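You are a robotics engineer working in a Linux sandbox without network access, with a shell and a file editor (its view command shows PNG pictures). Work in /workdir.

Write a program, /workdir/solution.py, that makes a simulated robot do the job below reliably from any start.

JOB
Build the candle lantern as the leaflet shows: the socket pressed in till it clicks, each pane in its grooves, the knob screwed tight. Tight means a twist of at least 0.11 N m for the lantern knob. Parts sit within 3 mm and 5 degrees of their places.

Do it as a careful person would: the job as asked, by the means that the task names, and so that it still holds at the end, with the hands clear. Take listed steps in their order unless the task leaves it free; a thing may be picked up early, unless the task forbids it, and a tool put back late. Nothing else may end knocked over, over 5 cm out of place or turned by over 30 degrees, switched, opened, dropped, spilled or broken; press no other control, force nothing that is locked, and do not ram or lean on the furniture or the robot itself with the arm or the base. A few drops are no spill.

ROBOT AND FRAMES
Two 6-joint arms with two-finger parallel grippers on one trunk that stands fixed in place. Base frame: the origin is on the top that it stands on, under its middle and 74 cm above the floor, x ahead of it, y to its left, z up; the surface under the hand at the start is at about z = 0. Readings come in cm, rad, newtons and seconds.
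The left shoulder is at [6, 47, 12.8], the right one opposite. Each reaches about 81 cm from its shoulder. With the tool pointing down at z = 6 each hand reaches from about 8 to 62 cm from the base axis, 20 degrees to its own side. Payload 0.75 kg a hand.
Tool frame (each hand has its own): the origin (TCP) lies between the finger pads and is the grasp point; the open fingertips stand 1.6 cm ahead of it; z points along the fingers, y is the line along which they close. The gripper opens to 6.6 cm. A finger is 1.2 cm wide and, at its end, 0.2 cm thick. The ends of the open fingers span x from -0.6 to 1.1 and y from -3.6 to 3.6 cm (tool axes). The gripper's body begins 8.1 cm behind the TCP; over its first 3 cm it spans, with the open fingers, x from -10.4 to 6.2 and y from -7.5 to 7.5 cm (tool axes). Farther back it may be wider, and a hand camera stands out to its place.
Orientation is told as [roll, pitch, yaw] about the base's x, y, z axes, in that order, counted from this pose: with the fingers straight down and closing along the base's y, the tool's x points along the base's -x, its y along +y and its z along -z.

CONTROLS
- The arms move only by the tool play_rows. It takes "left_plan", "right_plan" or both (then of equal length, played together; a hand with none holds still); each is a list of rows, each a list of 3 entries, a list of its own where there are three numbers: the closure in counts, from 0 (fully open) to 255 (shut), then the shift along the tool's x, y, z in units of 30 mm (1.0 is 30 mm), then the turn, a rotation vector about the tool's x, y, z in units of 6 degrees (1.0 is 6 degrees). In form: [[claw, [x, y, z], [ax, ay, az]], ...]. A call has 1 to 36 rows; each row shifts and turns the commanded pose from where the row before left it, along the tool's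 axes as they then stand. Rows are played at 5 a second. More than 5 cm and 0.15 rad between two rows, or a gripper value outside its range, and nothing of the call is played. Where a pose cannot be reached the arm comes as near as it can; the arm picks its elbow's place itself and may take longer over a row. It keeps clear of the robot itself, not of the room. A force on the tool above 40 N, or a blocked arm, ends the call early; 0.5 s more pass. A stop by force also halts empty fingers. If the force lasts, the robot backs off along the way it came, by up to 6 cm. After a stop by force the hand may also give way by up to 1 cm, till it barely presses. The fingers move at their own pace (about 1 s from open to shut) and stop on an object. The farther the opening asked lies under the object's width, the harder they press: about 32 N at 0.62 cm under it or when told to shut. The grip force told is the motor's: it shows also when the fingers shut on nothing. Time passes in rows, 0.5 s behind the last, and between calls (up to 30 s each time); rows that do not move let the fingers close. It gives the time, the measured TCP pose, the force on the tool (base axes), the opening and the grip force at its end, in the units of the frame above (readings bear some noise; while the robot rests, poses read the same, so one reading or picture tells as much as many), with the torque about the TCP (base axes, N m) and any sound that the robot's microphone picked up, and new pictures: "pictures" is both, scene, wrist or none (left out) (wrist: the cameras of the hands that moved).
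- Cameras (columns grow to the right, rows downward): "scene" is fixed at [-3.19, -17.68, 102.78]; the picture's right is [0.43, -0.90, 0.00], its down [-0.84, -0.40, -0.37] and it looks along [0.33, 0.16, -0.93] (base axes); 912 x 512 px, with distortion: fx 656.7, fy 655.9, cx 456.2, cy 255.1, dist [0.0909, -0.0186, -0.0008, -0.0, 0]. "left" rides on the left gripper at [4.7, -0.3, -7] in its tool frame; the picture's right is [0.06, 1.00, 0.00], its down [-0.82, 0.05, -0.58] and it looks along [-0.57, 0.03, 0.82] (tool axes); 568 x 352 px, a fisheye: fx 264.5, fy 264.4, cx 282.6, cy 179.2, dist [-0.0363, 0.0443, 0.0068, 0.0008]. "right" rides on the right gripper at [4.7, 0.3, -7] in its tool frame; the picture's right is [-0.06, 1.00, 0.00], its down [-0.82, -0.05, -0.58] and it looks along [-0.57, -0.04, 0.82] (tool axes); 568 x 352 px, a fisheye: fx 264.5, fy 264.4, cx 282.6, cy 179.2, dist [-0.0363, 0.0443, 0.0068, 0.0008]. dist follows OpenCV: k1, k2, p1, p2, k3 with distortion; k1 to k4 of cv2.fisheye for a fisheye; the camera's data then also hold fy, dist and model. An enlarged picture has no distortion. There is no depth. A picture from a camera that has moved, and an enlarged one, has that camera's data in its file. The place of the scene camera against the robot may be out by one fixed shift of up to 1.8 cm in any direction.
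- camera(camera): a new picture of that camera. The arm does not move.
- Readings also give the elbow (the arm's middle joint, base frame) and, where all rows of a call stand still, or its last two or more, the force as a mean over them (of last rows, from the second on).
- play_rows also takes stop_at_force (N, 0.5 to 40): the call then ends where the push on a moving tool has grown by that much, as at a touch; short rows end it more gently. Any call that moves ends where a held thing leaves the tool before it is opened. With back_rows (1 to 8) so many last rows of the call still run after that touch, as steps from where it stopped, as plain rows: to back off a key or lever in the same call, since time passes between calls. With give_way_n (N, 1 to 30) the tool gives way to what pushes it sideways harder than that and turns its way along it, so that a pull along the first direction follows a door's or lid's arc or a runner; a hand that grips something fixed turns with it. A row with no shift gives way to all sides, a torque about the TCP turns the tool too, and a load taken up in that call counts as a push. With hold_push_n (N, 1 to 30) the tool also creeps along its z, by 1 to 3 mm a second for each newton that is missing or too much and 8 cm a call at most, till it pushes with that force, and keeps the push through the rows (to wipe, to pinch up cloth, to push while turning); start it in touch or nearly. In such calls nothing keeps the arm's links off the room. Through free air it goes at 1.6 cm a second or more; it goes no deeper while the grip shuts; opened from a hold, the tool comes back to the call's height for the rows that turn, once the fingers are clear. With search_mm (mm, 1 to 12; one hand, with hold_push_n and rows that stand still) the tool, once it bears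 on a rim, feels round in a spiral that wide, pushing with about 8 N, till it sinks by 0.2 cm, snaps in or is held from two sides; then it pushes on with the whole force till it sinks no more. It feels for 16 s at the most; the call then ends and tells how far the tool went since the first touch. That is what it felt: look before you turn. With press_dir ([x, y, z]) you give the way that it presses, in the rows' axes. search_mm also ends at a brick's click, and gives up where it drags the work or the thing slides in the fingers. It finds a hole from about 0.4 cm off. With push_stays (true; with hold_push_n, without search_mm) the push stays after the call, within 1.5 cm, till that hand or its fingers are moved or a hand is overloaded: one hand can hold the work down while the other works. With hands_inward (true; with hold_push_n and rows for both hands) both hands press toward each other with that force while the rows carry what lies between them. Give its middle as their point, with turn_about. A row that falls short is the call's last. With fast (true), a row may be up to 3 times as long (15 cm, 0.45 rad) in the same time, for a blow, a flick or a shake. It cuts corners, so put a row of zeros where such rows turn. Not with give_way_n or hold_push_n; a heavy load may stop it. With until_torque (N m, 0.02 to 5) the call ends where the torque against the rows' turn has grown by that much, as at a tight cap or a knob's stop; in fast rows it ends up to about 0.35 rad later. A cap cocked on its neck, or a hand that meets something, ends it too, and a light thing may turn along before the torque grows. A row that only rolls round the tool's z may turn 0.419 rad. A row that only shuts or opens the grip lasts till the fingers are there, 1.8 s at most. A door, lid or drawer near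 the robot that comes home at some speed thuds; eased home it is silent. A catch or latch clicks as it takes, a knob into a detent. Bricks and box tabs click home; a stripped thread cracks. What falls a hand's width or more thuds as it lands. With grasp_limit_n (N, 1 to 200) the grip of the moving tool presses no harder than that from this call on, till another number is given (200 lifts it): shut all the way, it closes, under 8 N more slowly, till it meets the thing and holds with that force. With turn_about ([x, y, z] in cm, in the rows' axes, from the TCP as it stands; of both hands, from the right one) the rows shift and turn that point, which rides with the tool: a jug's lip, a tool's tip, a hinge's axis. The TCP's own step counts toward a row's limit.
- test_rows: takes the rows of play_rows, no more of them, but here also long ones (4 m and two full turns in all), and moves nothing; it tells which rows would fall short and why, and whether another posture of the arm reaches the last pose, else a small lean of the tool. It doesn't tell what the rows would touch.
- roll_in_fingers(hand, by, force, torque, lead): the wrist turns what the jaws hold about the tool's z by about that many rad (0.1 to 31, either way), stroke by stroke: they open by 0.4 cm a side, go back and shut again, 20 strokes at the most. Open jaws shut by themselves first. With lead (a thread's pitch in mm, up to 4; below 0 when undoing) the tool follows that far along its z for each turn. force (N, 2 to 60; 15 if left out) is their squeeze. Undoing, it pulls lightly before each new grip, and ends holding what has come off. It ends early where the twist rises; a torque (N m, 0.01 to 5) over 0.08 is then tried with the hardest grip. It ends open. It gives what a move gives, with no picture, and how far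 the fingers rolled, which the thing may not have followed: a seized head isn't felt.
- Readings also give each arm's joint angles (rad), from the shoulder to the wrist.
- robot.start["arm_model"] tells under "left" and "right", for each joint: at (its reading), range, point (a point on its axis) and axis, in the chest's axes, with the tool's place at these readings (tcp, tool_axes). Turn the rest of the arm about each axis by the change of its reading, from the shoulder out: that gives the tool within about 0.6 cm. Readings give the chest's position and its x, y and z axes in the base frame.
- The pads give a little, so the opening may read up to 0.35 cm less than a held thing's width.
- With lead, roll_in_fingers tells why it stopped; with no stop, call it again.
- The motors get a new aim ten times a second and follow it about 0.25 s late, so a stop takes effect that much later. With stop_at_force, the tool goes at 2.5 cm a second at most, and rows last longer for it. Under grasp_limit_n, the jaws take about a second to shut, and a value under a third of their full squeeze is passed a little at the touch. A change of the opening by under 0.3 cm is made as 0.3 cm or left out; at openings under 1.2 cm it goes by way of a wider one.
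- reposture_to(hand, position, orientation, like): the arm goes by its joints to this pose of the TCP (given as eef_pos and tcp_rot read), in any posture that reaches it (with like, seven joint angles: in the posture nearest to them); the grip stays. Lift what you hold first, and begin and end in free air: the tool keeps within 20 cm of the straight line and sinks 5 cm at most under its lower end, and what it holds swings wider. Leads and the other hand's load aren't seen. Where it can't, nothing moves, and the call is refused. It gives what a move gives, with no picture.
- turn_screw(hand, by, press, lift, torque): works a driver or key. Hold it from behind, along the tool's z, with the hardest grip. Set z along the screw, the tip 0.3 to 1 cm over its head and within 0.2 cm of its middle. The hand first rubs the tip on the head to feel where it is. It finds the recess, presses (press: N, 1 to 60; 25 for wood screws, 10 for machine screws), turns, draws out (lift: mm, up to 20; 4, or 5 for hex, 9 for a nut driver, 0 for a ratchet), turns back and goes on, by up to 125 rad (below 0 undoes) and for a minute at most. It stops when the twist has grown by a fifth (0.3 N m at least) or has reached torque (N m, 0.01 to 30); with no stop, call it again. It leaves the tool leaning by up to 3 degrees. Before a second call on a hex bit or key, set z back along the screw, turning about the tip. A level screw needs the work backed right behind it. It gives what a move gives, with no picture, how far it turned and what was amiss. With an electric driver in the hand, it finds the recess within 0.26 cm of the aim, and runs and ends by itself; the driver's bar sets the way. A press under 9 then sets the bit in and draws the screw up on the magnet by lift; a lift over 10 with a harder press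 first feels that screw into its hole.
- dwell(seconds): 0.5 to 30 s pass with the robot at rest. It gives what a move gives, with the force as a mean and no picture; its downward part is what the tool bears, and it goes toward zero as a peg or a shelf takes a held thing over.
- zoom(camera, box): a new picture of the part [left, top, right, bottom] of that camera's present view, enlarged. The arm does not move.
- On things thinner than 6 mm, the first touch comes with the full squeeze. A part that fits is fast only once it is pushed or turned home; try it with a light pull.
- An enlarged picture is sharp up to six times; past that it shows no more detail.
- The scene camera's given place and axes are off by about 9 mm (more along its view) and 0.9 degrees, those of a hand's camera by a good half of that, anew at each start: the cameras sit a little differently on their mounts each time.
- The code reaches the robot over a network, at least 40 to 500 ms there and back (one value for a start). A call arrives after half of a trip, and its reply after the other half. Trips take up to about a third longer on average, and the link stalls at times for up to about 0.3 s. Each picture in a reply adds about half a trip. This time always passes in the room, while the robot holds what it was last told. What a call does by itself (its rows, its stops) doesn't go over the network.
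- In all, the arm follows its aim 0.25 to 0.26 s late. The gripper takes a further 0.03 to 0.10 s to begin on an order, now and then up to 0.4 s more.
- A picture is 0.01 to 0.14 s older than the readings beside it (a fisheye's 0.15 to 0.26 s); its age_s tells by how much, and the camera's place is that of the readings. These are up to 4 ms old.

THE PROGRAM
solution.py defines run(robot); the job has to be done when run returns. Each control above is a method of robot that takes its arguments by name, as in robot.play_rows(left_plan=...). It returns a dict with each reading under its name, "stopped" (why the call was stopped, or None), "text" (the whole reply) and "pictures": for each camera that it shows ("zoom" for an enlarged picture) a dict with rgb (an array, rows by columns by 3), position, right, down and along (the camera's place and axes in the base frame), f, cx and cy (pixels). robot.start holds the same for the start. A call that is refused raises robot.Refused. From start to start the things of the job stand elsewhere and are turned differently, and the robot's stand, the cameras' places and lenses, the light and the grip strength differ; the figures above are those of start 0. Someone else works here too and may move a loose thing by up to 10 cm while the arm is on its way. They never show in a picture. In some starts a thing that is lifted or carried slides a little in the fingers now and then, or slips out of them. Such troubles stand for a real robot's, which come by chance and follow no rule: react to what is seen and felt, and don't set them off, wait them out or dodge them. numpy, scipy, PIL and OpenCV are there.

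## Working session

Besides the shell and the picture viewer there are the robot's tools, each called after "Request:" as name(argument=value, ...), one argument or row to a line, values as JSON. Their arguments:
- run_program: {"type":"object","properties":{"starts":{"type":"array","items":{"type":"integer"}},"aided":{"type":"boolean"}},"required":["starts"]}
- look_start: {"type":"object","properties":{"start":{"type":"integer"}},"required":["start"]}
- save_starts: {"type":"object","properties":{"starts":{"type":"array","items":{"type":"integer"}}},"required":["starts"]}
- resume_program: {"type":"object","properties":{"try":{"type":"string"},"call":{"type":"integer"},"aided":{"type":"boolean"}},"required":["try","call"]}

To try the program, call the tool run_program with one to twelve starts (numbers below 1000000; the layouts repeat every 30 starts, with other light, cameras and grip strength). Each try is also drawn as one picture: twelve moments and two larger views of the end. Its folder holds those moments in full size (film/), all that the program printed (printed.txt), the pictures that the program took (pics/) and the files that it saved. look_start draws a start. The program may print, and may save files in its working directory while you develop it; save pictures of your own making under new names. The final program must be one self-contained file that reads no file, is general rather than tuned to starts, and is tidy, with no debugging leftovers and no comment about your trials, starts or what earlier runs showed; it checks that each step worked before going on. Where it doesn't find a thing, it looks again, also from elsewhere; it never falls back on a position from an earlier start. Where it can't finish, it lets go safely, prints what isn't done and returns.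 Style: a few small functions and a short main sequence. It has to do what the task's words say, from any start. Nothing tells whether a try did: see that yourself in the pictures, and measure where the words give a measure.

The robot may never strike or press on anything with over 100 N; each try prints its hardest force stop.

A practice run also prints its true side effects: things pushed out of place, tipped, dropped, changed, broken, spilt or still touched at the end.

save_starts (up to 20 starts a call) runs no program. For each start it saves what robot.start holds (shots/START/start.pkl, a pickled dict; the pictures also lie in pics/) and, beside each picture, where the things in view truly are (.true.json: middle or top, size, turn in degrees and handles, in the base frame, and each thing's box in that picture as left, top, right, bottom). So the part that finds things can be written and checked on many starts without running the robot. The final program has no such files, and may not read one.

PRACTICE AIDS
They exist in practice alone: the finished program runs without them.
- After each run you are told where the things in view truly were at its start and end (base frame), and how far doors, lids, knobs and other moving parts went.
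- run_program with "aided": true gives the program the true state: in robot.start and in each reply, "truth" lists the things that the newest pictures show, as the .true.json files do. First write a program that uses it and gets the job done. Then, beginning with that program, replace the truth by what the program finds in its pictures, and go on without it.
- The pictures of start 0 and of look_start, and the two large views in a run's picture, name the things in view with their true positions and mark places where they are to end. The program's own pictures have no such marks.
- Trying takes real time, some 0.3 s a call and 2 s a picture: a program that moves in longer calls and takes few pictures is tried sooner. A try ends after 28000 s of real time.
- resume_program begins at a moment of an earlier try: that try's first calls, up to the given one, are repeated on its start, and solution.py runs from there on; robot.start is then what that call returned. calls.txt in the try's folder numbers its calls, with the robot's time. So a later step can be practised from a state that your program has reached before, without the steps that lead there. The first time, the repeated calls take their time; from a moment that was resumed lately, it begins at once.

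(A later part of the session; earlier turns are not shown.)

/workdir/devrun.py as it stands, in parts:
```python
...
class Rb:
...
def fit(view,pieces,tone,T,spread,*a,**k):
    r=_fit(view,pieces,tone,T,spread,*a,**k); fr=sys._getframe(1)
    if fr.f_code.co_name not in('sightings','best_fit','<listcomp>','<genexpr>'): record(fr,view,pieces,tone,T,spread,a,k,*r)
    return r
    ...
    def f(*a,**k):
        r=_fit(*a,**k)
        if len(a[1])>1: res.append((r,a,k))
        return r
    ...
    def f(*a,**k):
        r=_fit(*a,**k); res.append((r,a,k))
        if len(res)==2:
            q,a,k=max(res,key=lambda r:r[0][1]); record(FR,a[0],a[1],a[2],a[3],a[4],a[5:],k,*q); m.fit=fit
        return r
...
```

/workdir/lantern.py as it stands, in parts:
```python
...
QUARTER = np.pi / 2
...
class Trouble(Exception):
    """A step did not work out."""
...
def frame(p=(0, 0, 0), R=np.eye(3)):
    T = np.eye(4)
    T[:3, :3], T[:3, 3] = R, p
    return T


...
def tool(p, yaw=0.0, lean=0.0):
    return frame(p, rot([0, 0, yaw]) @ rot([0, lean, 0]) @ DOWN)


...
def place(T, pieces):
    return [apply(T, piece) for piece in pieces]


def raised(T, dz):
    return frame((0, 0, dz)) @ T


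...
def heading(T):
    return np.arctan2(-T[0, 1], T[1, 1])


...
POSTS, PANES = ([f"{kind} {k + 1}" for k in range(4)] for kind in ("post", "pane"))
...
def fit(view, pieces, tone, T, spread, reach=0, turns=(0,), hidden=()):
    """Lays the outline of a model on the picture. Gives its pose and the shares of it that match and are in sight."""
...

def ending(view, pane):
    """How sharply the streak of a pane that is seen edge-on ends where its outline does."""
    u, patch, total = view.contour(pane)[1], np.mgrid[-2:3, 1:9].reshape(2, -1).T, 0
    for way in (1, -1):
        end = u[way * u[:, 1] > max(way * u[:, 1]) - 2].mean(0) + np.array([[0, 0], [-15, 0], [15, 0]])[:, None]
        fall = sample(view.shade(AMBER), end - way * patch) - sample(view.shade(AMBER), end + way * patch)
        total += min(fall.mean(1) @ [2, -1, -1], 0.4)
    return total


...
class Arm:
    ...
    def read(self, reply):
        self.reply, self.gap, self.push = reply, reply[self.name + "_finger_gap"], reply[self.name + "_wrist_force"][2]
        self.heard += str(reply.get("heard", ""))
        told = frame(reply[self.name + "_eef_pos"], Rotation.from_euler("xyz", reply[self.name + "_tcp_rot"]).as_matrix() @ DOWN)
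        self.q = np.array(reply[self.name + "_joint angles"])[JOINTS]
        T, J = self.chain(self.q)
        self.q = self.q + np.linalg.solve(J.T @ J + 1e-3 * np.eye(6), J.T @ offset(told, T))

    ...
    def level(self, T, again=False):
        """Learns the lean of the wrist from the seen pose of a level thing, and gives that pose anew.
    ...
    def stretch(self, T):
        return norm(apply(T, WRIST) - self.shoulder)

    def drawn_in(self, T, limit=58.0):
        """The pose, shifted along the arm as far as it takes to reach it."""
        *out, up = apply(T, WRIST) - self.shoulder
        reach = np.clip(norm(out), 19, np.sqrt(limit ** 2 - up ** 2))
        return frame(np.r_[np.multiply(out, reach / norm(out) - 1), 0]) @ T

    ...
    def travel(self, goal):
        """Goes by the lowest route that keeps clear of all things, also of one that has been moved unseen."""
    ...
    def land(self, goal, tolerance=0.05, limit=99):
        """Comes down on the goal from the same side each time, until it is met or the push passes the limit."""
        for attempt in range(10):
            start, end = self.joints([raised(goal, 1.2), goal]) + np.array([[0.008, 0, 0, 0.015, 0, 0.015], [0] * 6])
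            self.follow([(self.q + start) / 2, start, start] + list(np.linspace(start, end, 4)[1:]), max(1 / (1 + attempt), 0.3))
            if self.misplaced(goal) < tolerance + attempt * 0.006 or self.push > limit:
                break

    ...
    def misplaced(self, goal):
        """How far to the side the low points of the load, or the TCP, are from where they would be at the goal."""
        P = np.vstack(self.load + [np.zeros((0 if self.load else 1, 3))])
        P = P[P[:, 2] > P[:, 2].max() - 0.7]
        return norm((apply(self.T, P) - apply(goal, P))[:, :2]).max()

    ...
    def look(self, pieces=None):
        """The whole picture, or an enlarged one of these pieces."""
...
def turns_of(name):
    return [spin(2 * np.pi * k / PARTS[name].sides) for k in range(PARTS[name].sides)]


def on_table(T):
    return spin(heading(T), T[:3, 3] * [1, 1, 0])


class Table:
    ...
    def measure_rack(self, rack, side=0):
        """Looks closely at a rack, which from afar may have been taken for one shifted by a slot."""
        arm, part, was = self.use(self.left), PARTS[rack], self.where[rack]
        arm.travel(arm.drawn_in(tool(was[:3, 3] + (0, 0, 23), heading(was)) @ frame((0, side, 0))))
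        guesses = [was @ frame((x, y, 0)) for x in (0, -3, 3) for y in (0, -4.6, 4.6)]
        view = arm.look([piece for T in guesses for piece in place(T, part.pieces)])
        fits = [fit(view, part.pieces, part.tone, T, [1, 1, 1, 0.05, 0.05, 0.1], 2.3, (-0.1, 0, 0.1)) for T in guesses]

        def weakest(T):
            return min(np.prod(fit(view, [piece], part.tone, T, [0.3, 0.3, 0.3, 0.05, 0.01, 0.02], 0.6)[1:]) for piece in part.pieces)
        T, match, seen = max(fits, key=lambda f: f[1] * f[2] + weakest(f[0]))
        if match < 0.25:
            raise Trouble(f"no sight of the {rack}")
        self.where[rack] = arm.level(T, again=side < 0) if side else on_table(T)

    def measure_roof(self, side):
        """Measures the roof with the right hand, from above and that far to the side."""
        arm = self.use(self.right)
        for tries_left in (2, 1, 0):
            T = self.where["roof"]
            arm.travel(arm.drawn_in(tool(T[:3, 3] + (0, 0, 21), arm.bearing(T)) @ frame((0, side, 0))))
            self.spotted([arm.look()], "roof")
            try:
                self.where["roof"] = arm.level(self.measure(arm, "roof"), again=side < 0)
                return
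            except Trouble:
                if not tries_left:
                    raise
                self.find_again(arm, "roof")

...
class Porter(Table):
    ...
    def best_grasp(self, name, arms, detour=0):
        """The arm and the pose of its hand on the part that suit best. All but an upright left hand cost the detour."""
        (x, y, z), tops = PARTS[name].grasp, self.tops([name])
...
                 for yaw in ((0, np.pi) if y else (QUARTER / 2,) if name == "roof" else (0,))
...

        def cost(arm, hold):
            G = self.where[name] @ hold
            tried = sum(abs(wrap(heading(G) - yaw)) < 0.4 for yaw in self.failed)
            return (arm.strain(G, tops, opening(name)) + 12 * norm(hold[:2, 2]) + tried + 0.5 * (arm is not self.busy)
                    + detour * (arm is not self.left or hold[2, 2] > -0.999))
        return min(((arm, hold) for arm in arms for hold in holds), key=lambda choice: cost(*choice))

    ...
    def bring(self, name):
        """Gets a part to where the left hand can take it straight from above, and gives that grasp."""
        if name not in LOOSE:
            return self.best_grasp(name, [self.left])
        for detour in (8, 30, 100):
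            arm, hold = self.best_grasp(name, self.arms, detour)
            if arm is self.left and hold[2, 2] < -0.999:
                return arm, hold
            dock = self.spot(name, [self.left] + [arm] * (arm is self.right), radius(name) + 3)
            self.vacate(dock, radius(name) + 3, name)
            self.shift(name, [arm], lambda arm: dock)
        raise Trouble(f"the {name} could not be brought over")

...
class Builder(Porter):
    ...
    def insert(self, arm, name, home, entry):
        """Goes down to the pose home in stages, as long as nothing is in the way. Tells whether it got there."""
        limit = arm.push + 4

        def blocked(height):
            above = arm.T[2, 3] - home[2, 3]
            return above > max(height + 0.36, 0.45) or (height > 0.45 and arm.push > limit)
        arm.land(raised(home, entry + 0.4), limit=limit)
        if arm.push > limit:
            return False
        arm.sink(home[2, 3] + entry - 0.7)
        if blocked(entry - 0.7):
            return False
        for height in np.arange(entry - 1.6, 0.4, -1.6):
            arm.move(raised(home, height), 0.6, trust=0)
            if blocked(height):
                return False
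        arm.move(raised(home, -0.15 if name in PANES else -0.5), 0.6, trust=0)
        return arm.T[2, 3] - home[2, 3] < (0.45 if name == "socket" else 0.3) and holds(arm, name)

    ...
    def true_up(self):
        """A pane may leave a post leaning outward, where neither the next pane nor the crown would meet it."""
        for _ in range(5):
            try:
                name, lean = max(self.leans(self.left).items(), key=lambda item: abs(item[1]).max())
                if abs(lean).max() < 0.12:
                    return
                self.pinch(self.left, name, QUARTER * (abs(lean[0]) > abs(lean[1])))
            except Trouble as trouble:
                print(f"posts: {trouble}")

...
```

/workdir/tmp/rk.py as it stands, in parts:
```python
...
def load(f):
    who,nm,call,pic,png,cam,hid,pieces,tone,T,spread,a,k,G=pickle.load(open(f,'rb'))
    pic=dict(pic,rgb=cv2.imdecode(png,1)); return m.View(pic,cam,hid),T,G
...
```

```bash
cd /workdir && python - <<'E'
s=open('lantern.py').read()
def rep(a,b,n=1):
    global s
    assert s.count(a)==n,(a,s.count(a)); s=s.replace(a,b)
a=s.index('        arm.travel(arm.drawn_in(tool(was[:3, 3] + (0, 0, 23)'); b=s.index('    def measure_roof')
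s=s[:a]+'''        guesses = [was @ frame((x, y, 0)) for x in (0, -3, 3) for y in (0, -4.6, 4.6)]
        for back in (0, 4, -4):
            arm.travel(arm.drawn_in(tool(was[:3, 3] + (0, 0, 23), heading(was)) @ frame((back, side, 0))))
            view = arm.look([piece for T in guesses for piece in place(T, part.pieces)])
            fits = [fit(view, part.pieces, part.tone, T, [1, 1, 1, 0.05, 0.05, 0.1], 2.3, (-0.1, 0, 0.1)) for T in guesses]
            score, T = max(((match * seen + weakest(view, part, T), T) for T, match, seen in fits), key=lambda f: f[0])
            if score > 0.6:
                self.where[rack] = arm.level(T, again=side < 0) if side else on_table(T)
                return
        raise Trouble(f"no sight of the {rack}")

'''+s[b:]
rep('''def ending(view, pane):''','''def weakest(view, part, T):
    """How well the piece of a part matches that matches worst."""
    return min(np.prod(fit(view, [piece], part.tone, T, [0.3, 0.3, 0.3, 0.05, 0.01, 0.02], 0.6)[1:]) for piece in part.pieces)


def ending(view, pane):''')
rep('''        holds = [turn @ tool((0, y, z - 1), yaw, lean) @ frame((-x, 0, -1)) for turn in turns_of(name)
                 for yaw in ((0, np.pi) if y else (QUARTER / 2,) if name == "roof" else (0,))
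                 for lean in (0, -0.15, -0.3, -0.45, -0.6, 0.15, 0.3)]
''','''        # On a pane the hand leans about its foot, which has to stay in sight of the camera.
        depth, leans = (z, (0, -0.1)) if name in PANES else (1, (0, -0.15, -0.3, -0.45, -0.6, 0.15, 0.3))
        grasps = [turn @ tool((0, y, z - depth), yaw, lean) @ frame((-x, 0, -depth)) for turn in turns_of(name)
                  for yaw in ((0, np.pi) if y else (QUARTER / 2,) if name == "roof" else (0,)) for lean in leans]
''')
rep("for arm in arms for hold in holds), key","for arm in arms for hold in grasps), key")
rep("            return self.best_grasp(name, [self.left])\n","            return self.best_grasp(name, [self.left], 5)\n")
rep("if abs(lean).max() < 0.12:","if abs(lean).max() < 0.08:")
rep('''        arm.land(raised(home, entry + 0.4), limit=limit)
        if arm.push > limit:
''','''        arm.land(raised(home, entry + 0.4), limit=limit)
        if arm.push > limit or arm.misplaced(home) > 0.13:
''')
open('lantern.py','w').write(s)
d=open('devrun.py').read()
d=d.replace("not in('sightings',","not in('sightings','weakest',")
open('devrun.py','w').write(d)
E
grep -n "ways\|hold\[2, 2\]" lantern.py; python -c "
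import lantern as m,pickle,numpy as np
t=pickle.load(open('runs/048_start97/state_pane4.pkl','rb')); a,h=t.bring('pane 4'); print(h.round(2), a.stretch(m.raised(t.where['pane 4']@h,4)))
t=pickle.load(open('runs/048_start97/state_pane3.pkl','rb')); a,h=t.bring('pane 3'); print(h.round(2))"
```

```text
791:                    + detour * (arm is not self.left or hold[2, 2] > -0.999))
884:            if arm is self.left and hold[2, 2] < -0.999:
[[-1.    0.    0.1  -1.01]
 [ 0.    1.    0.    0.  ]
 [-0.1   0.   -1.    7.54]
 [ 0.    0.    0.    1.  ]] 58.59819433832646
[[-1.    0.    0.   -0.25]
 [ 0.    1.    0.    0.  ]
 [ 0.    0.   -1.    7.6 ]
 [ 0.    0.    0.    1.  ]]
```

Request:
run_program(
  starts=[127,157,99,100,101,102,103,104,105,106],
)

```text
start 127: the program ran to its end; ended at 1230 s after 548 calls; force stops 0; side effects: none; picture: runs/049_start127/film.png
truly, at the start (base frame, cm): lantern base middle [15.8, -21.0, 1.1], turned -107.0 degrees; votive candle middle [29.6, -5.2, 2.9], turned 155.0 degrees; grooved post middle [25.5, 13.9, 5.5], turned 90.0 degrees; amber pane middle [38.5, 13.8, 4.4], turned 0.0 degrees; grooved post middle [25.5, 9.3, 5.5], turned 90.0 degrees; amber pane middle [38.5, 9.4, 4.4], turned 0.0 degrees; grooved post middle [25.5, 4.7, 5.5], turned 90.0 degrees; amber pane middle [38.5, 4.8, 4.4], turned 0.0 degrees; grooved post middle [25.5, 0.1, 5.5], turned 90.0 degrees; amber pane middle [38.5, 0.0, 4.4], turned 0.0 degrees; crown frame middle [22.5, -39.7, 0.9], turned 31.0 degrees; lantern roof middle [39.4, -53.7, 3.4], turned 19.0 degrees; copper cowl middle [31.9, -19.4, 0.8], turned 154.0 degrees; candle socket middle [14.6, 14.8, 1.3], turned 97.0 degrees; lantern knob middle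 [55.4, -52.0, 1.2], turned 21.0 degrees; lantern leaflet middle [61.0, -19.5, 13.3], turned -86.0 degrees
truly, at the end (base frame, cm): lantern base middle [7.2, 20.8, 1.1], turned 51.0 degrees; votive candle middle [7.2, 20.8, 4.3], turned 100.0 degrees; grooved post middle [1.6, 20.3, 6.0], turned -40.0 degrees; amber pane middle [4.2, 23.4, 6.1], turned -130.0 degrees; grooved post middle [7.8, 15.2, 6.0], turned 50.0 degrees; amber pane middle [4.7, 17.7, 6.1], turned -40.0 degrees; grooved post middle [12.9, 21.4, 6.0], turned 141.0 degrees; amber pane middle [10.3, 18.3, 6.1], turned -130.0 degrees; grooved post middle [6.7, 26.5, 6.0], turned -130.0 degrees; amber pane middle [9.8, 23.9, 6.1], turned -40.0 degrees; crown frame middle [7.3, 20.8, 11.1], turned 50.0 degrees; lantern roof middle [7.3, 20.8, 14.7], turned 141.0 degrees; copper cowl middle [7.3, 20.8, 16.5], turned 176.0 degrees; candle socket middle [7.2, 20.8, 2.3], turned 102.0 degrees; lantern knob middle [7.3, 20.8, 18.4], turned 65.0 degrees; mould base middle [30.5, 67.0, 7.6], turned -90.0 degrees
The lantern is built.

start 157: the program ran to its end; ended at 1404 s after 605 calls; force stops 0; side effects: none; picture: runs/049_start157/film.png
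truly, at the start (base frame, cm): lantern base middle [15.8, -21.0, 1.1], turned -107.0 degrees; votive candle middle [29.6, -5.2, 2.9], turned 155.0 degrees; grooved post middle [25.5, 13.9, 5.5], turned 90.0 degrees; amber pane middle [38.5, 13.8, 4.4], turned 0.0 degrees; grooved post middle [25.5, 9.3, 5.5], turned 90.0 degrees; amber pane middle [38.5, 9.4, 4.4], turned 0.0 degrees; grooved post middle [25.5, 4.7, 5.5], turned 90.0 degrees; amber pane middle [38.5, 4.8, 4.4], turned 0.0 degrees; grooved post middle [25.5, 0.1, 5.5], turned 90.0 degrees; amber pane middle [38.5, 0.0, 4.4], turned 0.0 degrees; crown frame middle [22.6, -39.7, 0.9], turned 31.0 degrees; lantern roof middle [39.4, -53.7, 3.4], turned 19.0 degrees; copper cowl middle [31.9, -19.4, 0.8], turned 154.0 degrees; candle socket middle [14.6, 14.8, 1.3], turned 97.0 degrees; lantern knob middle [55.4, -52.0, 1.2], turned 21.0 degrees; lantern leaflet middle [61.0, -19.5, 13.3], turned -86.0 degrees
truly, at the end (base frame, cm): lantern base middle [5.7, 24.7, 1.1], turned 4.0 degrees; votive candle middle [5.6, 24.7, 4.3], turned 53.0 degrees; grooved post middle [1.4, 28.5, 6.0], turned -86.0 degrees; amber pane middle [5.4, 28.7, 6.1], turned -177.0 degrees; grooved post middle [1.9, 20.4, 6.0], turned 4.0 degrees; amber pane middle [1.6, 24.4, 6.1], turned -87.0 degrees; grooved post middle [9.9, 21.0, 6.0], turned 94.0 degrees; amber pane middle [5.9, 20.7, 6.1], turned -176.0 degrees; grooved post middle [9.4, 29.0, 6.0], turned -177.0 degrees; amber pane middle [9.6, 24.9, 6.1], turned 94.0 degrees; crown frame middle [5.6, 24.7, 11.1], turned -86.0 degrees; lantern roof middle [5.6, 24.7, 14.7], turned 95.0 degrees; copper cowl middle [5.6, 24.6, 16.5], turned 125.0 degrees; candle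 socket middle [5.7, 24.7, 2.3], turned 40.0 degrees; lantern knob middle [5.6, 24.7, 18.4], turned 18.0 degrees; mould base middle [30.5, 67.0, 7.6], turned -90.0 degrees
Stopped: the roof has come off its seat. Not done: roof

start 99: the program ran to its end; ended at 1211 s after 504 calls; force stops 0; side effects: none; picture: runs/049_start99/film.png
truly, at the start (base frame, cm): lantern base middle [17.4, -5.7, 1.1], turned -42.0 degrees; votive candle middle [14.6, 16.9, 2.9], turned 108.0 degrees; grooved post middle [20.5, 23.9, 5.5], turned 90.0 degrees; amber pane middle [33.5, 23.8, 4.4], turned 0.0 degrees; grooved post middle [20.5, 19.3, 5.5], turned 90.0 degrees; amber pane middle [33.5, 19.4, 4.4], turned 0.0 degrees; grooved post middle [20.5, 14.7, 5.5], turned 90.0 degrees; amber pane middle [33.5, 14.8, 4.4], turned 0.0 degrees; grooved post middle [20.5, 10.1, 5.5], turned 90.0 degrees; amber pane middle [33.5, 10.0, 4.4], turned 0.0 degrees; crown frame middle [34.9, -5.2, 0.9], turned -123.0 degrees; lantern roof middle [24.8, -47.9, 3.4], turned -37.0 degrees; copper cowl middle [35.4, -35.3, 0.8], turned 80.0 degrees; candle socket middle [13.5, 33.3, 1.3], turned -38.0 degrees; lantern knob middle [45.5, -49.1, 1.2], turned 49.0 degrees; lantern leaflet middle [55.4, -10.9, 13.3], turned -91.0 degrees
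truly, at the end (base frame, cm): lantern base middle [0.6, 20.7, 1.1], turned -56.0 degrees; votive candle middle [0.6, 20.6, 4.3], turned 7.0 degrees; grooved post middle [6.2, 19.6, 6.0], turned 124.0 degrees; amber pane middle [2.8, 17.3, 6.1], turned -147.0 degrees; grooved post middle [1.8, 26.2, 6.0], turned -147.0 degrees; amber pane middle [4.0, 22.8, 6.1], turned -57.0 degrees; grooved post middle [-4.9, 21.8, 6.0], turned -58.0 degrees; amber pane middle [-1.5, 24.0, 6.1], turned -147.0 degrees; grooved post middle [-0.5, 15.1, 6.0], turned 33.0 degrees; amber pane middle [-2.7, 18.5, 6.1], turned -57.0 degrees; crown frame middle [0.6, 20.7, 11.1], turned -147.0 degrees; lantern roof middle [0.7, 20.7, 14.7], turned 33.0 degrees; copper cowl middle [0.6, 20.6, 16.5], turned 113.0 degrees; candle socket middle [0.6, 20.7, 2.3], turned -49.0 degrees; lantern knob middle [0.7, 20.7, 18.4], turned 76.0 degrees; wick bridge middle [29.5, 49.0, 0.8], turned -90.0 degrees
The lantern is built.

start 100: the program ran to its end; ended at 1270 s after 528 calls; force stops 0; side effects: none; picture: runs/049_start100/film.png
truly, at the start (base frame, cm): lantern base middle [21.5, 0.1, 1.1], turned -114.0 degrees; votive candle middle [28.5, 15.0, 2.9], turned 144.0 degrees; grooved post middle [20.5, 33.9, 5.5], turned 90.0 degrees; amber pane middle [33.5, 33.8, 4.4], turned 0.0 degrees; grooved post middle [20.5, 29.3, 5.5], turned 90.0 degrees; amber pane middle [33.5, 29.4, 4.4], turned 0.0 degrees; grooved post middle [20.5, 24.7, 5.5], turned 90.0 degrees; amber pane middle [33.5, 24.8, 4.4], turned 0.0 degrees; grooved post middle [20.5, 20.1, 5.5], turned 90.0 degrees; amber pane middle [33.5, 20.0, 4.4], turned 0.0 degrees; crown frame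 middle [24.1, -24.0, 0.9], turned -56.0 degrees; lantern roof middle [26.6, -39.3, 3.4], turned 172.0 degrees; copper cowl middle [37.7, -15.6, 0.8], turned 9.0 degrees; candle socket middle [4.6, 21.8, 1.3], turned -157.0 degrees; lantern knob middle [45.4, -29.8, 1.2], turned 114.0 degrees; wick bridge middle [29.5, 59.0, 0.8], turned -90.0 degrees
truly, at the end (base frame, cm): lantern base middle [8.1, 20.1, 1.1], turned -133.0 degrees; votive candle middle [8.1, 20.1, 4.3], turned 56.0 degrees; grooved post middle [13.8, 20.3, 6.0], turned 137.0 degrees; amber pane middle [11.0, 17.4, 6.1], turned -134.0 degrees; grooved post middle [7.9, 25.8, 6.0], turned -133.0 degrees; amber pane middle [10.9, 23.0, 6.1], turned -44.0 degrees; grooved post middle [2.5, 19.9, 6.0], turned -44.0 degrees; amber pane middle [5.2, 22.9, 6.1], turned -134.0 degrees; grooved post middle [8.3, 14.5, 6.0], turned 47.0 degrees; amber pane middle [5.4, 17.2, 6.1], turned -44.0 degrees; crown frame middle [8.1, 20.1, 11.1], turned -44.0 degrees; lantern roof middle [8.2, 20.1, 14.7], turned -133.0 degrees; copper cowl middle [8.2, 20.0, 16.5], turned 10.0 degrees; candle socket middle [8.1, 20.1, 2.3], turned -156.0 degrees; lantern knob middle [8.2, 20.1, 18.4], turned 121.0 degrees; wick bridge middle [29.5, 59.0, 0.8], turned -90.0 degrees
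The lantern is built.

start 101: the program ran to its end; ended at 1230 s after 545 calls; force stops 0; side effects: none; picture: runs/049_start101/film.png
truly, at the start (base frame, cm): lantern base middle [20.0, 0.3, 1.1], turned -169.0 degrees; votive candle middle [10.4, 25.6, 2.9], turned -3.0 degrees; grooved post middle [20.5, 38.9, 5.5], turned 90.0 degrees; amber pane middle [33.5, 38.8, 4.4], turned 0.0 degrees; grooved post middle [20.5, 34.3, 5.5], turned 90.0 degrees; amber pane middle [33.5, 34.4, 4.4], turned 0.0 degrees; grooved post middle [20.5, 29.7, 5.5], turned 90.0 degrees; amber pane middle [33.5, 29.8, 4.4], turned 0.0 degrees; grooved post middle [20.5, 25.1, 5.5], turned 90.0 degrees; amber pane middle [33.5, 25.0, 4.4], turned 0.0 degrees; crown frame middle [25.9, -20.0, 0.9], turned -4.0 degrees; lantern roof middle [6.5, -30.4, 3.4], turned 165.0 degrees; copper cowl middle [32.5, -36.3, 0.8], turned -6.0 degrees; candle socket middle [27.1, 13.0, 1.3], turned -44.0 degrees; lantern knob middle [38.2, -15.8, 1.2], turned -109.0 degrees; lantern leaflet middle [55.0, -7.3, 13.3], turned -82.0 degrees
truly, at the end (base frame, cm): lantern base middle [2.2, 21.7, 1.1], turned -162.0 degrees; votive candle middle [2.2, 21.6, 4.3], turned -43.0 degrees; grooved post middle [7.3, 19.2, 6.0], turned 109.0 degrees; amber pane middle [3.5, 17.9, 6.1], turned -162.0 degrees; grooved post middle [-2.9, 24.2, 6.0], turned -72.0 degrees; amber pane middle [1.0, 25.5, 6.1], turned -162.0 degrees; grooved post middle [-0.4, 16.6, 6.0], turned 18.0 degrees; amber pane middle [-1.6, 20.4, 6.1], turned -72.0 degrees; crown frame middle [2.2, 21.7, 11.1], turned -72.0 degrees; lantern roof middle [2.3, 21.7, 14.7], turned 109.0 degrees;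 copper cowl middle [2.3, 21.6, 16.5], turned -3.0 degrees; candle socket middle [2.2, 21.7, 2.3], turned -100.0 degrees; lantern knob middle [2.3, 21.7, 18.4], turned -157.0 degrees; wick bridge middle [29.5, 64.0, 0.8], turned -90.0 degrees; pouring pan middle [21.5, 64.0, 1.1], turned -90.0 degrees; thumb nut middle [37.0, 66.0, 0.8], turned -90.0 degrees
Stopped: the roof has come off its seat. Not done: roof

start 102: the program ran to its end; ended at 980 s after 526 calls; force stops 0; side effects: none; picture: runs/049_start102/film.png
truly, at the start (base frame, cm): lantern base middle [27.3, -4.8, 1.1], turned -102.0 degrees; votive candle middle [-1.2, 24.4, 2.9], turned 35.0 degrees; grooved post middle [20.5, 28.9, 5.5], turned 90.0 degrees; amber pane middle [33.5, 28.8, 4.4], turned 0.0 degrees; grooved post middle [20.5, 24.3, 5.5], turned 90.0 degrees; amber pane middle [33.5, 24.4, 4.4], turned 0.0 degrees; grooved post middle [20.5, 19.7, 5.5], turned 90.0 degrees; amber pane middle [33.5, 19.8, 4.4], turned 0.0 degrees; grooved post middle [20.5, 15.1, 5.5], turned 90.0 degrees; amber pane middle [33.5, 15.0, 4.4], turned 0.0 degrees; crown frame middle [9.3, -20.2, 0.9], turned 115.0 degrees; lantern roof middle [31.7, -42.4, 3.4], turned 125.0 degrees; copper cowl middle [30.8, -23.3, 0.8], turned 5.0 degrees; candle socket middle [23.0, -18.1, 1.3], turned -12.0 degrees; lantern knob middle [38.6, -9.5, 1.2], turned -89.0 degrees; lantern leaflet middle [53.3, -14.5, 13.3], turned -93.0 degrees
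truly, at the end (base frame, cm): lantern base middle [7.8, 19.1, 1.1], turned 46.0 degrees; grooved post middle [2.1, 19.0, 6.0], turned -44.0 degrees; amber pane middle [4.8, 21.9, 6.1], turned -133.0 degrees; grooved post middle [7.9, 13.5, 6.0], turned 46.0 degrees; grooved post middle [13.5, 19.3, 6.0], turned 137.0 degrees; amber pane middle [10.7, 16.4, 6.1], turned -133.0 degrees; grooved post middle [7.6, 24.8, 6.0], turned -134.0 degrees; crown frame middle [7.8, 19.1, 11.1], turned 47.0 degrees; lantern roof middle [7.8, 19.1, 14.7], turned -133.0 degrees; copper cowl middle [18.9, 0.2, 0.8], turned 177.0 degrees; lantern knob middle [38.6, -9.5, 1.2], turned -89.0 degrees; pouring pan middle [21.5, 54.0, 1.1], turned -90.0 degrees; wick bridge middle [29.5, 54.0, 0.8], turned -90.0 degrees; thumb nut middle [37.0, 56.0, 0.8], turned -90.0 degrees; mould base middle [25.5, 82.0, 7.6], turned -90.0 degrees; mould leaflet middle [53.3, 82.0, 13.3], turned -90.0 degrees
cowl: a part slipped from the fingers
cowl: the cowl is not where it was
cowl: the cowl is not where it was
cowl: the cowl is not where it was
cowl: the cowl is not where it was
cowl: the cowl is not where it was
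cowl: the cowl is not where it was
cowl: the cowl is not where it was
cowl: the cowl is not where it was
cowl: the cowl is not where it was
Stopped: the cowl is not where it was. Not done: cowl, knob

start 103: the program ran to its end; ended at 1254 s after 549 calls; force stops 0; side effects: none; picture: runs/049_start103/film.png
truly, at the start (base frame, cm): lantern base middle [26.0, -0.5, 1.1], turned 172.0 degrees; votive candle middle [1.2, 34.3, 2.9], turned -82.0 degrees; grooved post middle [20.5, 33.9, 5.5], turned 90.0 degrees; amber pane middle [33.5, 33.8, 4.4], turned 0.0 degrees; grooved post middle [20.5, 29.3, 5.5], turned 90.0 degrees; amber pane middle [33.5, 29.4, 4.4], turned 0.0 degrees; grooved post middle [20.5, 24.7, 5.5], turned 90.0 degrees; amber pane middle [33.5, 24.8, 4.4], turned 0.0 degrees; grooved post middle [20.5, 20.1, 5.5], turned 90.0 degrees; amber pane middle [33.5, 20.0, 4.4], turned 0.0 degrees; crown frame middle [21.2, -18.4, 0.9], turned 4.0 degrees; lantern roof middle [23.3, -36.5, 3.4], turned 37.0 degrees; copper cowl middle [37.9, -20.0, 0.8], turned 178.0 degrees; candle socket middle [25.6, 13.6, 1.3], turned -158.0 degrees; lantern knob middle [32.5, -14.2, 1.2], turned -76.0 degrees; lantern leaflet middle [55.4, 4.8, 13.3], turned -85.0 degrees
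truly, at the end (base frame, cm): lantern base middle [7.7, 20.2, 1.1], turned 134.0 degrees; grooved post middle [13.4, 20.1, 6.0], turned 134.0 degrees; amber pane middle [10.5, 17.3, 6.1], turned -137.0 degrees; grooved post middle [2.0, 20.4, 6.0], turned -47.0 degrees; grooved post middle [7.5, 14.5, 6.0], turned 44.0 degrees; amber pane middle [4.8, 17.4, 6.1], turned -47.0 degrees; crown frame middle [7.7, 20.2, 11.1], turned -47.0 degrees; lantern roof middle [7.7, 20.2, 14.7], turned 133.0 degrees; copper cowl middle [7.7, 20.1, 16.5], turned -166.0 degrees; lantern knob middle [7.7, 20.2, 18.4], turned -53.0 degrees; wick bridge middle [29.5, 59.0, 0.8], turned -90.0 degrees; pouring pan middle [21.5, 59.0, 1.1], turned -90.0 degrees; thumb nut middle [37.0, 61.0, 0.8], turned -90.0 degrees; thumb nut middle [37.0, 68.0, 0.8], turned -90.0 degrees; mould base middle [25.5, 87.0, 7.6], turned -90.0 degrees
knob: the knob is not where it was
The lantern is built.

start 104: the program ran to its end; ended at 1429 s after 568 calls; force stops 0; side effects: none; picture: runs/049_start104/film.png
truly, at the start (base frame, cm): lantern base middle [36.1, -4.8, 1.1], turned -104.0 degrees; votive candle middle [16.4, -3.7, 2.9], turned -146.0 degrees; grooved post middle [25.5, 23.9, 5.5], turned 90.0 degrees; amber pane middle [38.5, 23.8, 4.4], turned 0.0 degrees; grooved post middle [25.5, 19.3, 5.5], turned 90.0 degrees; amber pane middle [38.5, 19.4, 4.4], turned 0.0 degrees; grooved post middle [25.5, 14.7, 5.5], turned 90.0 degrees; amber pane middle [38.5, 14.8, 4.4], turned 0.0 degrees; grooved post middle [25.5, 10.1, 5.5], turned 90.0 degrees; amber pane middle [38.5, 10.0, 4.4], turned 0.0 degrees; crown frame middle [23.0, -27.1, 0.9],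 turned 167.0 degrees; lantern roof middle [35.3, -54.5, 3.4], turned 22.0 degrees; copper cowl middle [36.9, -26.3, 0.8], turned -177.0 degrees; candle socket middle [20.6, 29.9, 1.3], turned 91.0 degrees; lantern knob middle [43.7, -16.4, 1.2], turned 167.0 degrees; lantern leaflet middle [62.3, -10.1, 13.3], turned -92.0 degrees
truly, at the end (base frame, cm): lantern base middle [12.4, 17.5, 1.1], turned -124.0 degrees; grooved post middle [6.8, 16.5, 6.0], turned -34.0 degrees; grooved post middle [13.5, 12.0, 6.0], turned 56.0 degrees; amber pane middle [10.1, 14.2, 6.1], turned -34.0 degrees; crown frame middle [12.4, 17.5, 11.1], turned 146.0 degrees; lantern roof middle [12.4, 17.5, 14.7], turned 147.0 degrees; copper cowl middle [12.4, 17.5, 16.5], turned -147.0 degrees; lantern knob middle [12.4, 17.5, 18.4], turned 151.0 degrees; pouring pan middle [26.5, 49.0, 1.1], turned -90.0 degrees; wick bridge middle [34.5, 49.0, 0.8], turned -90.0 degrees; thumb nut middle [42.0, 58.0, 0.8], turned -90.0 degrees; thumb nut middle [42.0, 51.0, 0.8], turned -90.0 degrees; mould leaflet middle [58.4, 77.0, 13.3], turned -90.0 degrees
roof: a part slipped from the fingers
cowl: a part slipped from the fingers
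The lantern is built.

start 105: the program ran to its end; ended at 1145 s after 535 calls; force stops 0; side effects: none; picture: runs/049_start105/film.png
truly, at the start (base frame, cm): lantern base middle [33.4, -7.4, 1.1], turned -67.0 degrees; votive candle middle [20.9, -2.8, 2.9], turned -130.0 degrees; grooved post middle [20.5, 28.9, 5.5], turned 90.0 degrees; amber pane middle [33.5, 28.8, 4.4], turned 0.0 degrees; grooved post middle [20.5, 24.3, 5.5], turned 90.0 degrees; amber pane middle [33.5, 24.4, 4.4], turned 0.0 degrees; grooved post middle [20.5, 19.7, 5.5], turned 90.0 degrees; amber pane middle [33.5, 19.8, 4.4], turned 0.0 degrees; grooved post middle [20.5, 15.1, 5.5], turned 90.0 degrees; amber pane middle [33.5, 15.0, 4.4], turned 0.0 degrees; crown frame middle [8.7, -24.2, 0.9], turned 67.0 degrees; lantern roof middle [39.3, -22.5, 3.4], turned 88.0 degrees; copper cowl middle [52.9, -34.7, 0.8], turned -146.0 degrees; candle socket middle [11.3, 19.7, 1.3], turned 170.0 degrees; lantern knob middle [32.9, -37.0, 1.2], turned -70.0 degrees; lantern leaflet middle [57.7, -7.2, 13.3], turned -91.0 degrees
truly, at the end (base frame, cm): lantern base middle [0.8, 21.4, 1.1], turned 38.0 degrees; votive candle middle [0.8, 21.4, 4.3], turned -151.0 degrees; grooved post middle [1.5, 27.1, 6.0], turned -142.0 degrees; amber pane middle [4.0, 23.8, 6.1], turned -52.0 degrees; grooved post middle [-4.8, 22.1, 6.0], turned -52.0 degrees; amber pane middle [-1.7, 24.6, 6.1], turned -142.0 degrees; grooved post middle [0.1, 15.8, 6.0], turned 38.0 degrees; amber pane middle [-2.3, 18.9, 6.1], turned -52.0 degrees; grooved post middle [6.5, 20.7, 6.0], turned 128.0 degrees; amber pane middle [3.3, 18.2, 6.1], turned -142.0 degrees; crown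 frame middle [0.8, 21.4, 11.1], turned -52.0 degrees; lantern roof middle [0.8, 21.4, 14.7], turned 127.0 degrees; copper cowl middle [0.9, 21.4, 16.5], turned -95.0 degrees; candle socket middle [0.8, 21.4, 2.3], turned 161.0 degrees; lantern knob middle [0.8, 21.4, 18.4], turned -51.0 degrees; wick bridge middle [29.5, 54.0, 0.8], turned -90.0 degrees
The lantern is built.

start 106: the program ran to its end; ended at 1300 s after 555 calls; force stops 0; side effects: none; picture: runs/049_start106/film.png
truly, at the start (base frame, cm): lantern base middle [34.8, -7.1, 1.1], turned -34.0 degrees; votive candle middle [22.9, -2.3, 2.9], turned 150.0 degrees; grooved post middle [25.5, 33.9, 5.5], turned 90.0 degrees; amber pane middle [38.5, 33.8, 4.4], turned 0.0 degrees; grooved post middle [25.5, 29.3, 5.5], turned 90.0 degrees; amber pane middle [38.5, 29.4, 4.4], turned 0.0 degrees; grooved post middle [25.5, 24.7, 5.5], turned 90.0 degrees; amber pane middle [38.5, 24.8, 4.4], turned 0.0 degrees; grooved post middle [25.5, 20.1, 5.5], turned 90.0 degrees; amber pane middle [38.5, 20.0, 4.4], turned 0.0 degrees; crown frame middle [31.0, -25.3, 0.9], turned -18.0 degrees; lantern roof middle [22.2, -40.3, 3.4], turned 2.0 degrees; copper cowl middle [44.4, -26.4, 0.8], turned 69.0 degrees; candle socket middle [31.0, 9.4, 1.3], turned -83.0 degrees; lantern knob middle [54.7, -34.7, 1.2], turned 169.0 degrees; lantern leaflet middle [61.5, -9.6, 13.3], turned -87.0 degrees
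truly, at the end (base frame, cm): lantern base middle [12.8, 17.9, 1.1], turned -32.0 degrees; votive candle middle [12.8, 17.8, 4.3], turned -129.0 degrees; amber pane middle [16.2, 15.8, 6.1], turned -122.0 degrees; grooved post middle [11.6, 23.4, 6.0], turned -122.0 degrees; amber pane middle [15.0, 21.2, 6.1], turned -32.0 degrees; grooved post middle [7.3, 16.6, 6.0], turned -33.0 degrees; amber pane middle [9.5, 20.0, 6.1], turned -122.0 degrees; grooved post middle [14.1, 12.4, 6.0], turned 58.0 degrees; amber pane middle [10.7, 14.5, 6.1], turned -33.0 degrees; crown frame middle [12.9, 17.9, 11.1], turned -32.0 degrees; lantern roof middle [12.9, 17.9, 14.7], turned -33.0 degrees; copper cowl middle [12.9, 17.8, 16.5], turned 35.0 degrees; candle socket middle [12.8, 17.9, 2.3], turned -97.0 degrees; lantern knob middle [12.9, 17.9, 18.4], turned -61.0 degrees; pouring pan middle [26.5, 59.0, 1.1], turned -90.0 degrees; wick bridge middle [34.5, 59.0, 0.8], turned -90.0 degrees
The lantern is built.
```

```bash
cd /workdir && cp lantern.py tmp/lantern_v8.py && python tmp/sum.py 049 | cut -c1-1300 | grep "start157\|start10[124]" | sed 's/.*|pane4//'; for r in 157 101; do awk '/DEPTH/{n++} n>=14' runs/049_start$r/log.txt | grep -v "lean left" | cut -c1-260; done
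```

```text
 -0.05 L0.01 |crowR |crow 0.04 flat |roofR |roof 0.01 flat |cowlR |cowl -0.06 |knobR |knob -0.06 r7.50 r7.50 r7.50 r7.50 r7.50 r2.74S r0.61S NOTFLAT r0.76S NOTFLAT r0.22S NOTFLAT 545 1230 END real 1866 cpu 77
 -0.07 L0.01 |crowR |crow -0.13 flat |roofR |roof 0.02 flat |cowlR |cowl !!@453 'a part slipped from the fingers') left [17.31 3.91 14.08] 0.0 |cowl !!@461 'the cowl is not where it was') left [19.22 0.37 8.34] 6.6 |cowl !!@469 'the cowl is not where it was') left [19.2 0.41 8.29] 6.6 |cowl !!@477 'the cowl is not where it was') left [19.05 0.41 8.41] 6.6 |cowl !!@485 'the cowl is not where it was') left [19. 0.56 8.43] 6.6 |cowl !!@493 'the cowl is not where it was') left [18.72 0.32 8.39] 6.6 |cowl !!@501 'the cowl is not where it was') left [19.03 0.55 8.23] 6.6 |cowl !!@509 'the cowl is not where it was') left [18.93 0.68 8.31] 6.6 |cowl !!@517 'the cowl is not where it was') left [18.92 0.32 8.39] 6.6 |cowl 526  980 END real 1209 cpu 73
 -0.01 L0.03 |crowR |crow -0.13 flat |roofR !!@389 'a part slipped from the fingers') right [ 35.33 -54.03 13.5 ] 0.0 |roofR |roof -0.02 flat |cowlR |cowl !!@459 'a part slipped from the fingers') left [15.38 -0.82 12.19] 0.0 |cowl -0.10 |knobR |knob -0.10 r7.50 r7.50 r7.50 r7.50 r7.50 r0.66S r0.45S flat flat 568 1429 END real 1846 cpu 80
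 0.24 L0.02 |crowR |crow -0.21 flat |roofR |roof -0.07 flat |cowlR |cowl -0.10 |knobR |knob -0.01 r7.50 r7.50 r7.50 r7.50 r7.50 r2.12S r0.36S NOTFLAT r0.48S NOTFLAT r0.48S NOTFLAT 605 1404 END real 1897 cpu 80
545 1094 DEPTH -0.01 off 0.05
546 1124 TEXT roll_in_fingers [5.8, 24.05, 19.42] fingers rolled: 7.505 | strokes: 4
549 1129  land left n 1 miss 0.053 dz -0.35
550 1160 TEXT roll_in_fingers [6.01, 24.54, 19.24] fingers rolled: 7.505 | strokes: 4
555 1170  land left n 3 miss 0.038 dz 0.02
556 1201 TEXT roll_in_fingers [6.06, 24.6, 19.48] fingers rolled: 7.505 | strokes: 4
562 1213  land left n 4 miss 0.079 dz 0.05
563 1243 TEXT roll_in_fingers [6.22, 24.65, 19.44] fingers rolled: 7.505 | strokes: 4
569 1255  land left n 4 miss 0.077 dz 0.04
570 1286 TEXT roll_in_fingers [6.05, 24.58, 19.31] fingers rolled: 7.505 | strokes: 4
575 1296  land left n 3 miss 0.080 dz -0.01
576 1313 STOPPED roll_in_fingers the twist at the wrist rose to the torque asked for
576 1313 TEXT roll_in_fingers [6.27, 24.42, 19.16] fingers rolled: 2.129 | strokes: 3 | stopped: the twist at the wrist rose to the torque asked for
582 1325  land left n 4 miss 0.002 dz -0.04
583 1340 STOPPED roll_in_fingers the twist at the wrist rose to the torque asked for
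583 1340 TEXT roll_in_fingers [6.31, 24.49, 19.29] fingers rolled: 0.367 | strokes: 2 | stopped: the twist at the wrist rose to the torque asked for
586 1343 fit#127 lies_flat roof p [ 6.68 25.36 10.81] d [ 0.59  0.84 -0.26] [-1.29  0.16  3.27] match 0.04 seen 0.99 f 427
586 1343 FLAT roof False
588 1347  land left n 2 miss 0.012 dz 0.18
589 1362 STOPPED roll_in_fingers the twist at the wrist rose to the torque asked for
589 1362 TEXT roll_in_fingers [6.28, 24.48, 19.39] fingers rolled: 0.489 | strokes: 2 | stopped: the twist at the wrist rose to the torque asked for
592 1366 fit#128 lies_flat roof p [ 6.53 25.42 10.87] d [ 0.44  0.9  -0.2 ] [-0.14  0.83  2.87] match 0.04 seen 0.98 f 427
592 1366 FLAT roof False
598 1378  land left n 6 miss 0.049 dz 0.02
599 1393 STOPPED roll_in_fingers the twist at the wrist rose to the torque asked for
599 1393 TEXT roll_in_fingers [6.28, 24.54, 19.3] fingers rolled: 0.489 | strokes: 2 | stopped: the twist at the wrist rose to the torque asked for
604 1398 fit#129 lies_flat roof p [ 6.65 24.55 11.11] d [0.56 0.03 0.04] [-0.78 -1.36 -1.03] match 0.03 seen 1.00 f 500
604 1398 FLAT roof False
605 1404 END real 1897 cpu 80
491  933 DEPTH -0.06 off 0.16
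492  962 TEXT roll_in_fingers [2.12, 20.7, 20.09] fingers rolled: 7.505 | strokes: 4
498  974  land left n 4 miss 0.057 dz 0.11
499 1004 TEXT roll_in_fingers [2.34, 21.31, 19.88] fingers rolled: 7.505 | strokes: 4
502 1009  land left n 1 miss 0.022 dz -0.32
503 1039 TEXT roll_in_fingers [2.42, 21.29, 19.33] fingers rolled: 7.505 | strokes: 4
510 1053  land left n 5 miss 0.026 dz -0.04
511 1083 TEXT roll_in_fingers [2.39, 21.33, 19.46] fingers rolled: 7.505 | strokes: 4
514 1089  land left n 1 miss 0.042 dz -0.22
515 1118 TEXT roll_in_fingers [2.38, 21.25, 19.16] fingers rolled: 7.505 | strokes: 4
520 1128  land left n 3 miss 0.045 dz -0.01
521 1154 STOPPED roll_in_fingers the twist at the wrist rose to the torque asked for
521 1154 TEXT roll_in_fingers [2.5, 21.05, 19.26] fingers rolled: 2.74 | strokes: 4 | stopped: the twist at the wrist rose to the torque asked for
525 1160  land left n 2 miss 0.057 dz -0.03
526 1175 STOPPED roll_in_fingers the twist at the wrist rose to the torque asked for
526 1175 TEXT roll_in_fingers [2.43, 21.28, 19.59] fingers rolled: 0.611 | strokes: 2 | stopped: the twist at the wrist rose to the torque asked for
529 1178 fit#123 lies_flat roof p [ 2.21 21.62 11.41] d [-0.23  0.38  0.13] [-0.88  1.32 -7.36] match 0.09 seen 0.97 f 427
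529 1178 FLAT roof False
531 1182  land left n 2 miss 0.072 dz -0.01
532 1197 STOPPED roll_in_fingers the twist at the wrist rose to the torque asked for
532 1197 TEXT roll_in_fingers [2.43, 21.18, 19.53] fingers rolled: 0.768 | strokes: 2 | stopped: the twist at the wrist rose to the torque asked for
535 1200 fit#124 lies_flat roof p [ 2.29 21.65 11.19] d [-0.14  0.4  -0.09] [-0.78  3.62 -8.73] match 0.09 seen 0.98 f 423
535 1200 FLAT roof False
538 1206  land left n 3 miss 0.012 dz 0.06
539 1220 STOPPED roll_in_fingers the twist at the wrist rose to the torque asked for
539 1220 TEXT roll_in_fingers [2.5, 21.24, 19.55] fingers rolled: 0.227 | strokes: 2 | stopped: the twist at the wrist rose to the torque asked for
544 1224 fit#125 lies_flat roof p [ 3.25 21.55 11.32] d [0.81 0.31 0.04] [ 1.57 -0.46 -5.67] match 0.05 seen 1.00 f 498
544 1224 FLAT roof False
545 1230 END real 1866 cpu 77
```

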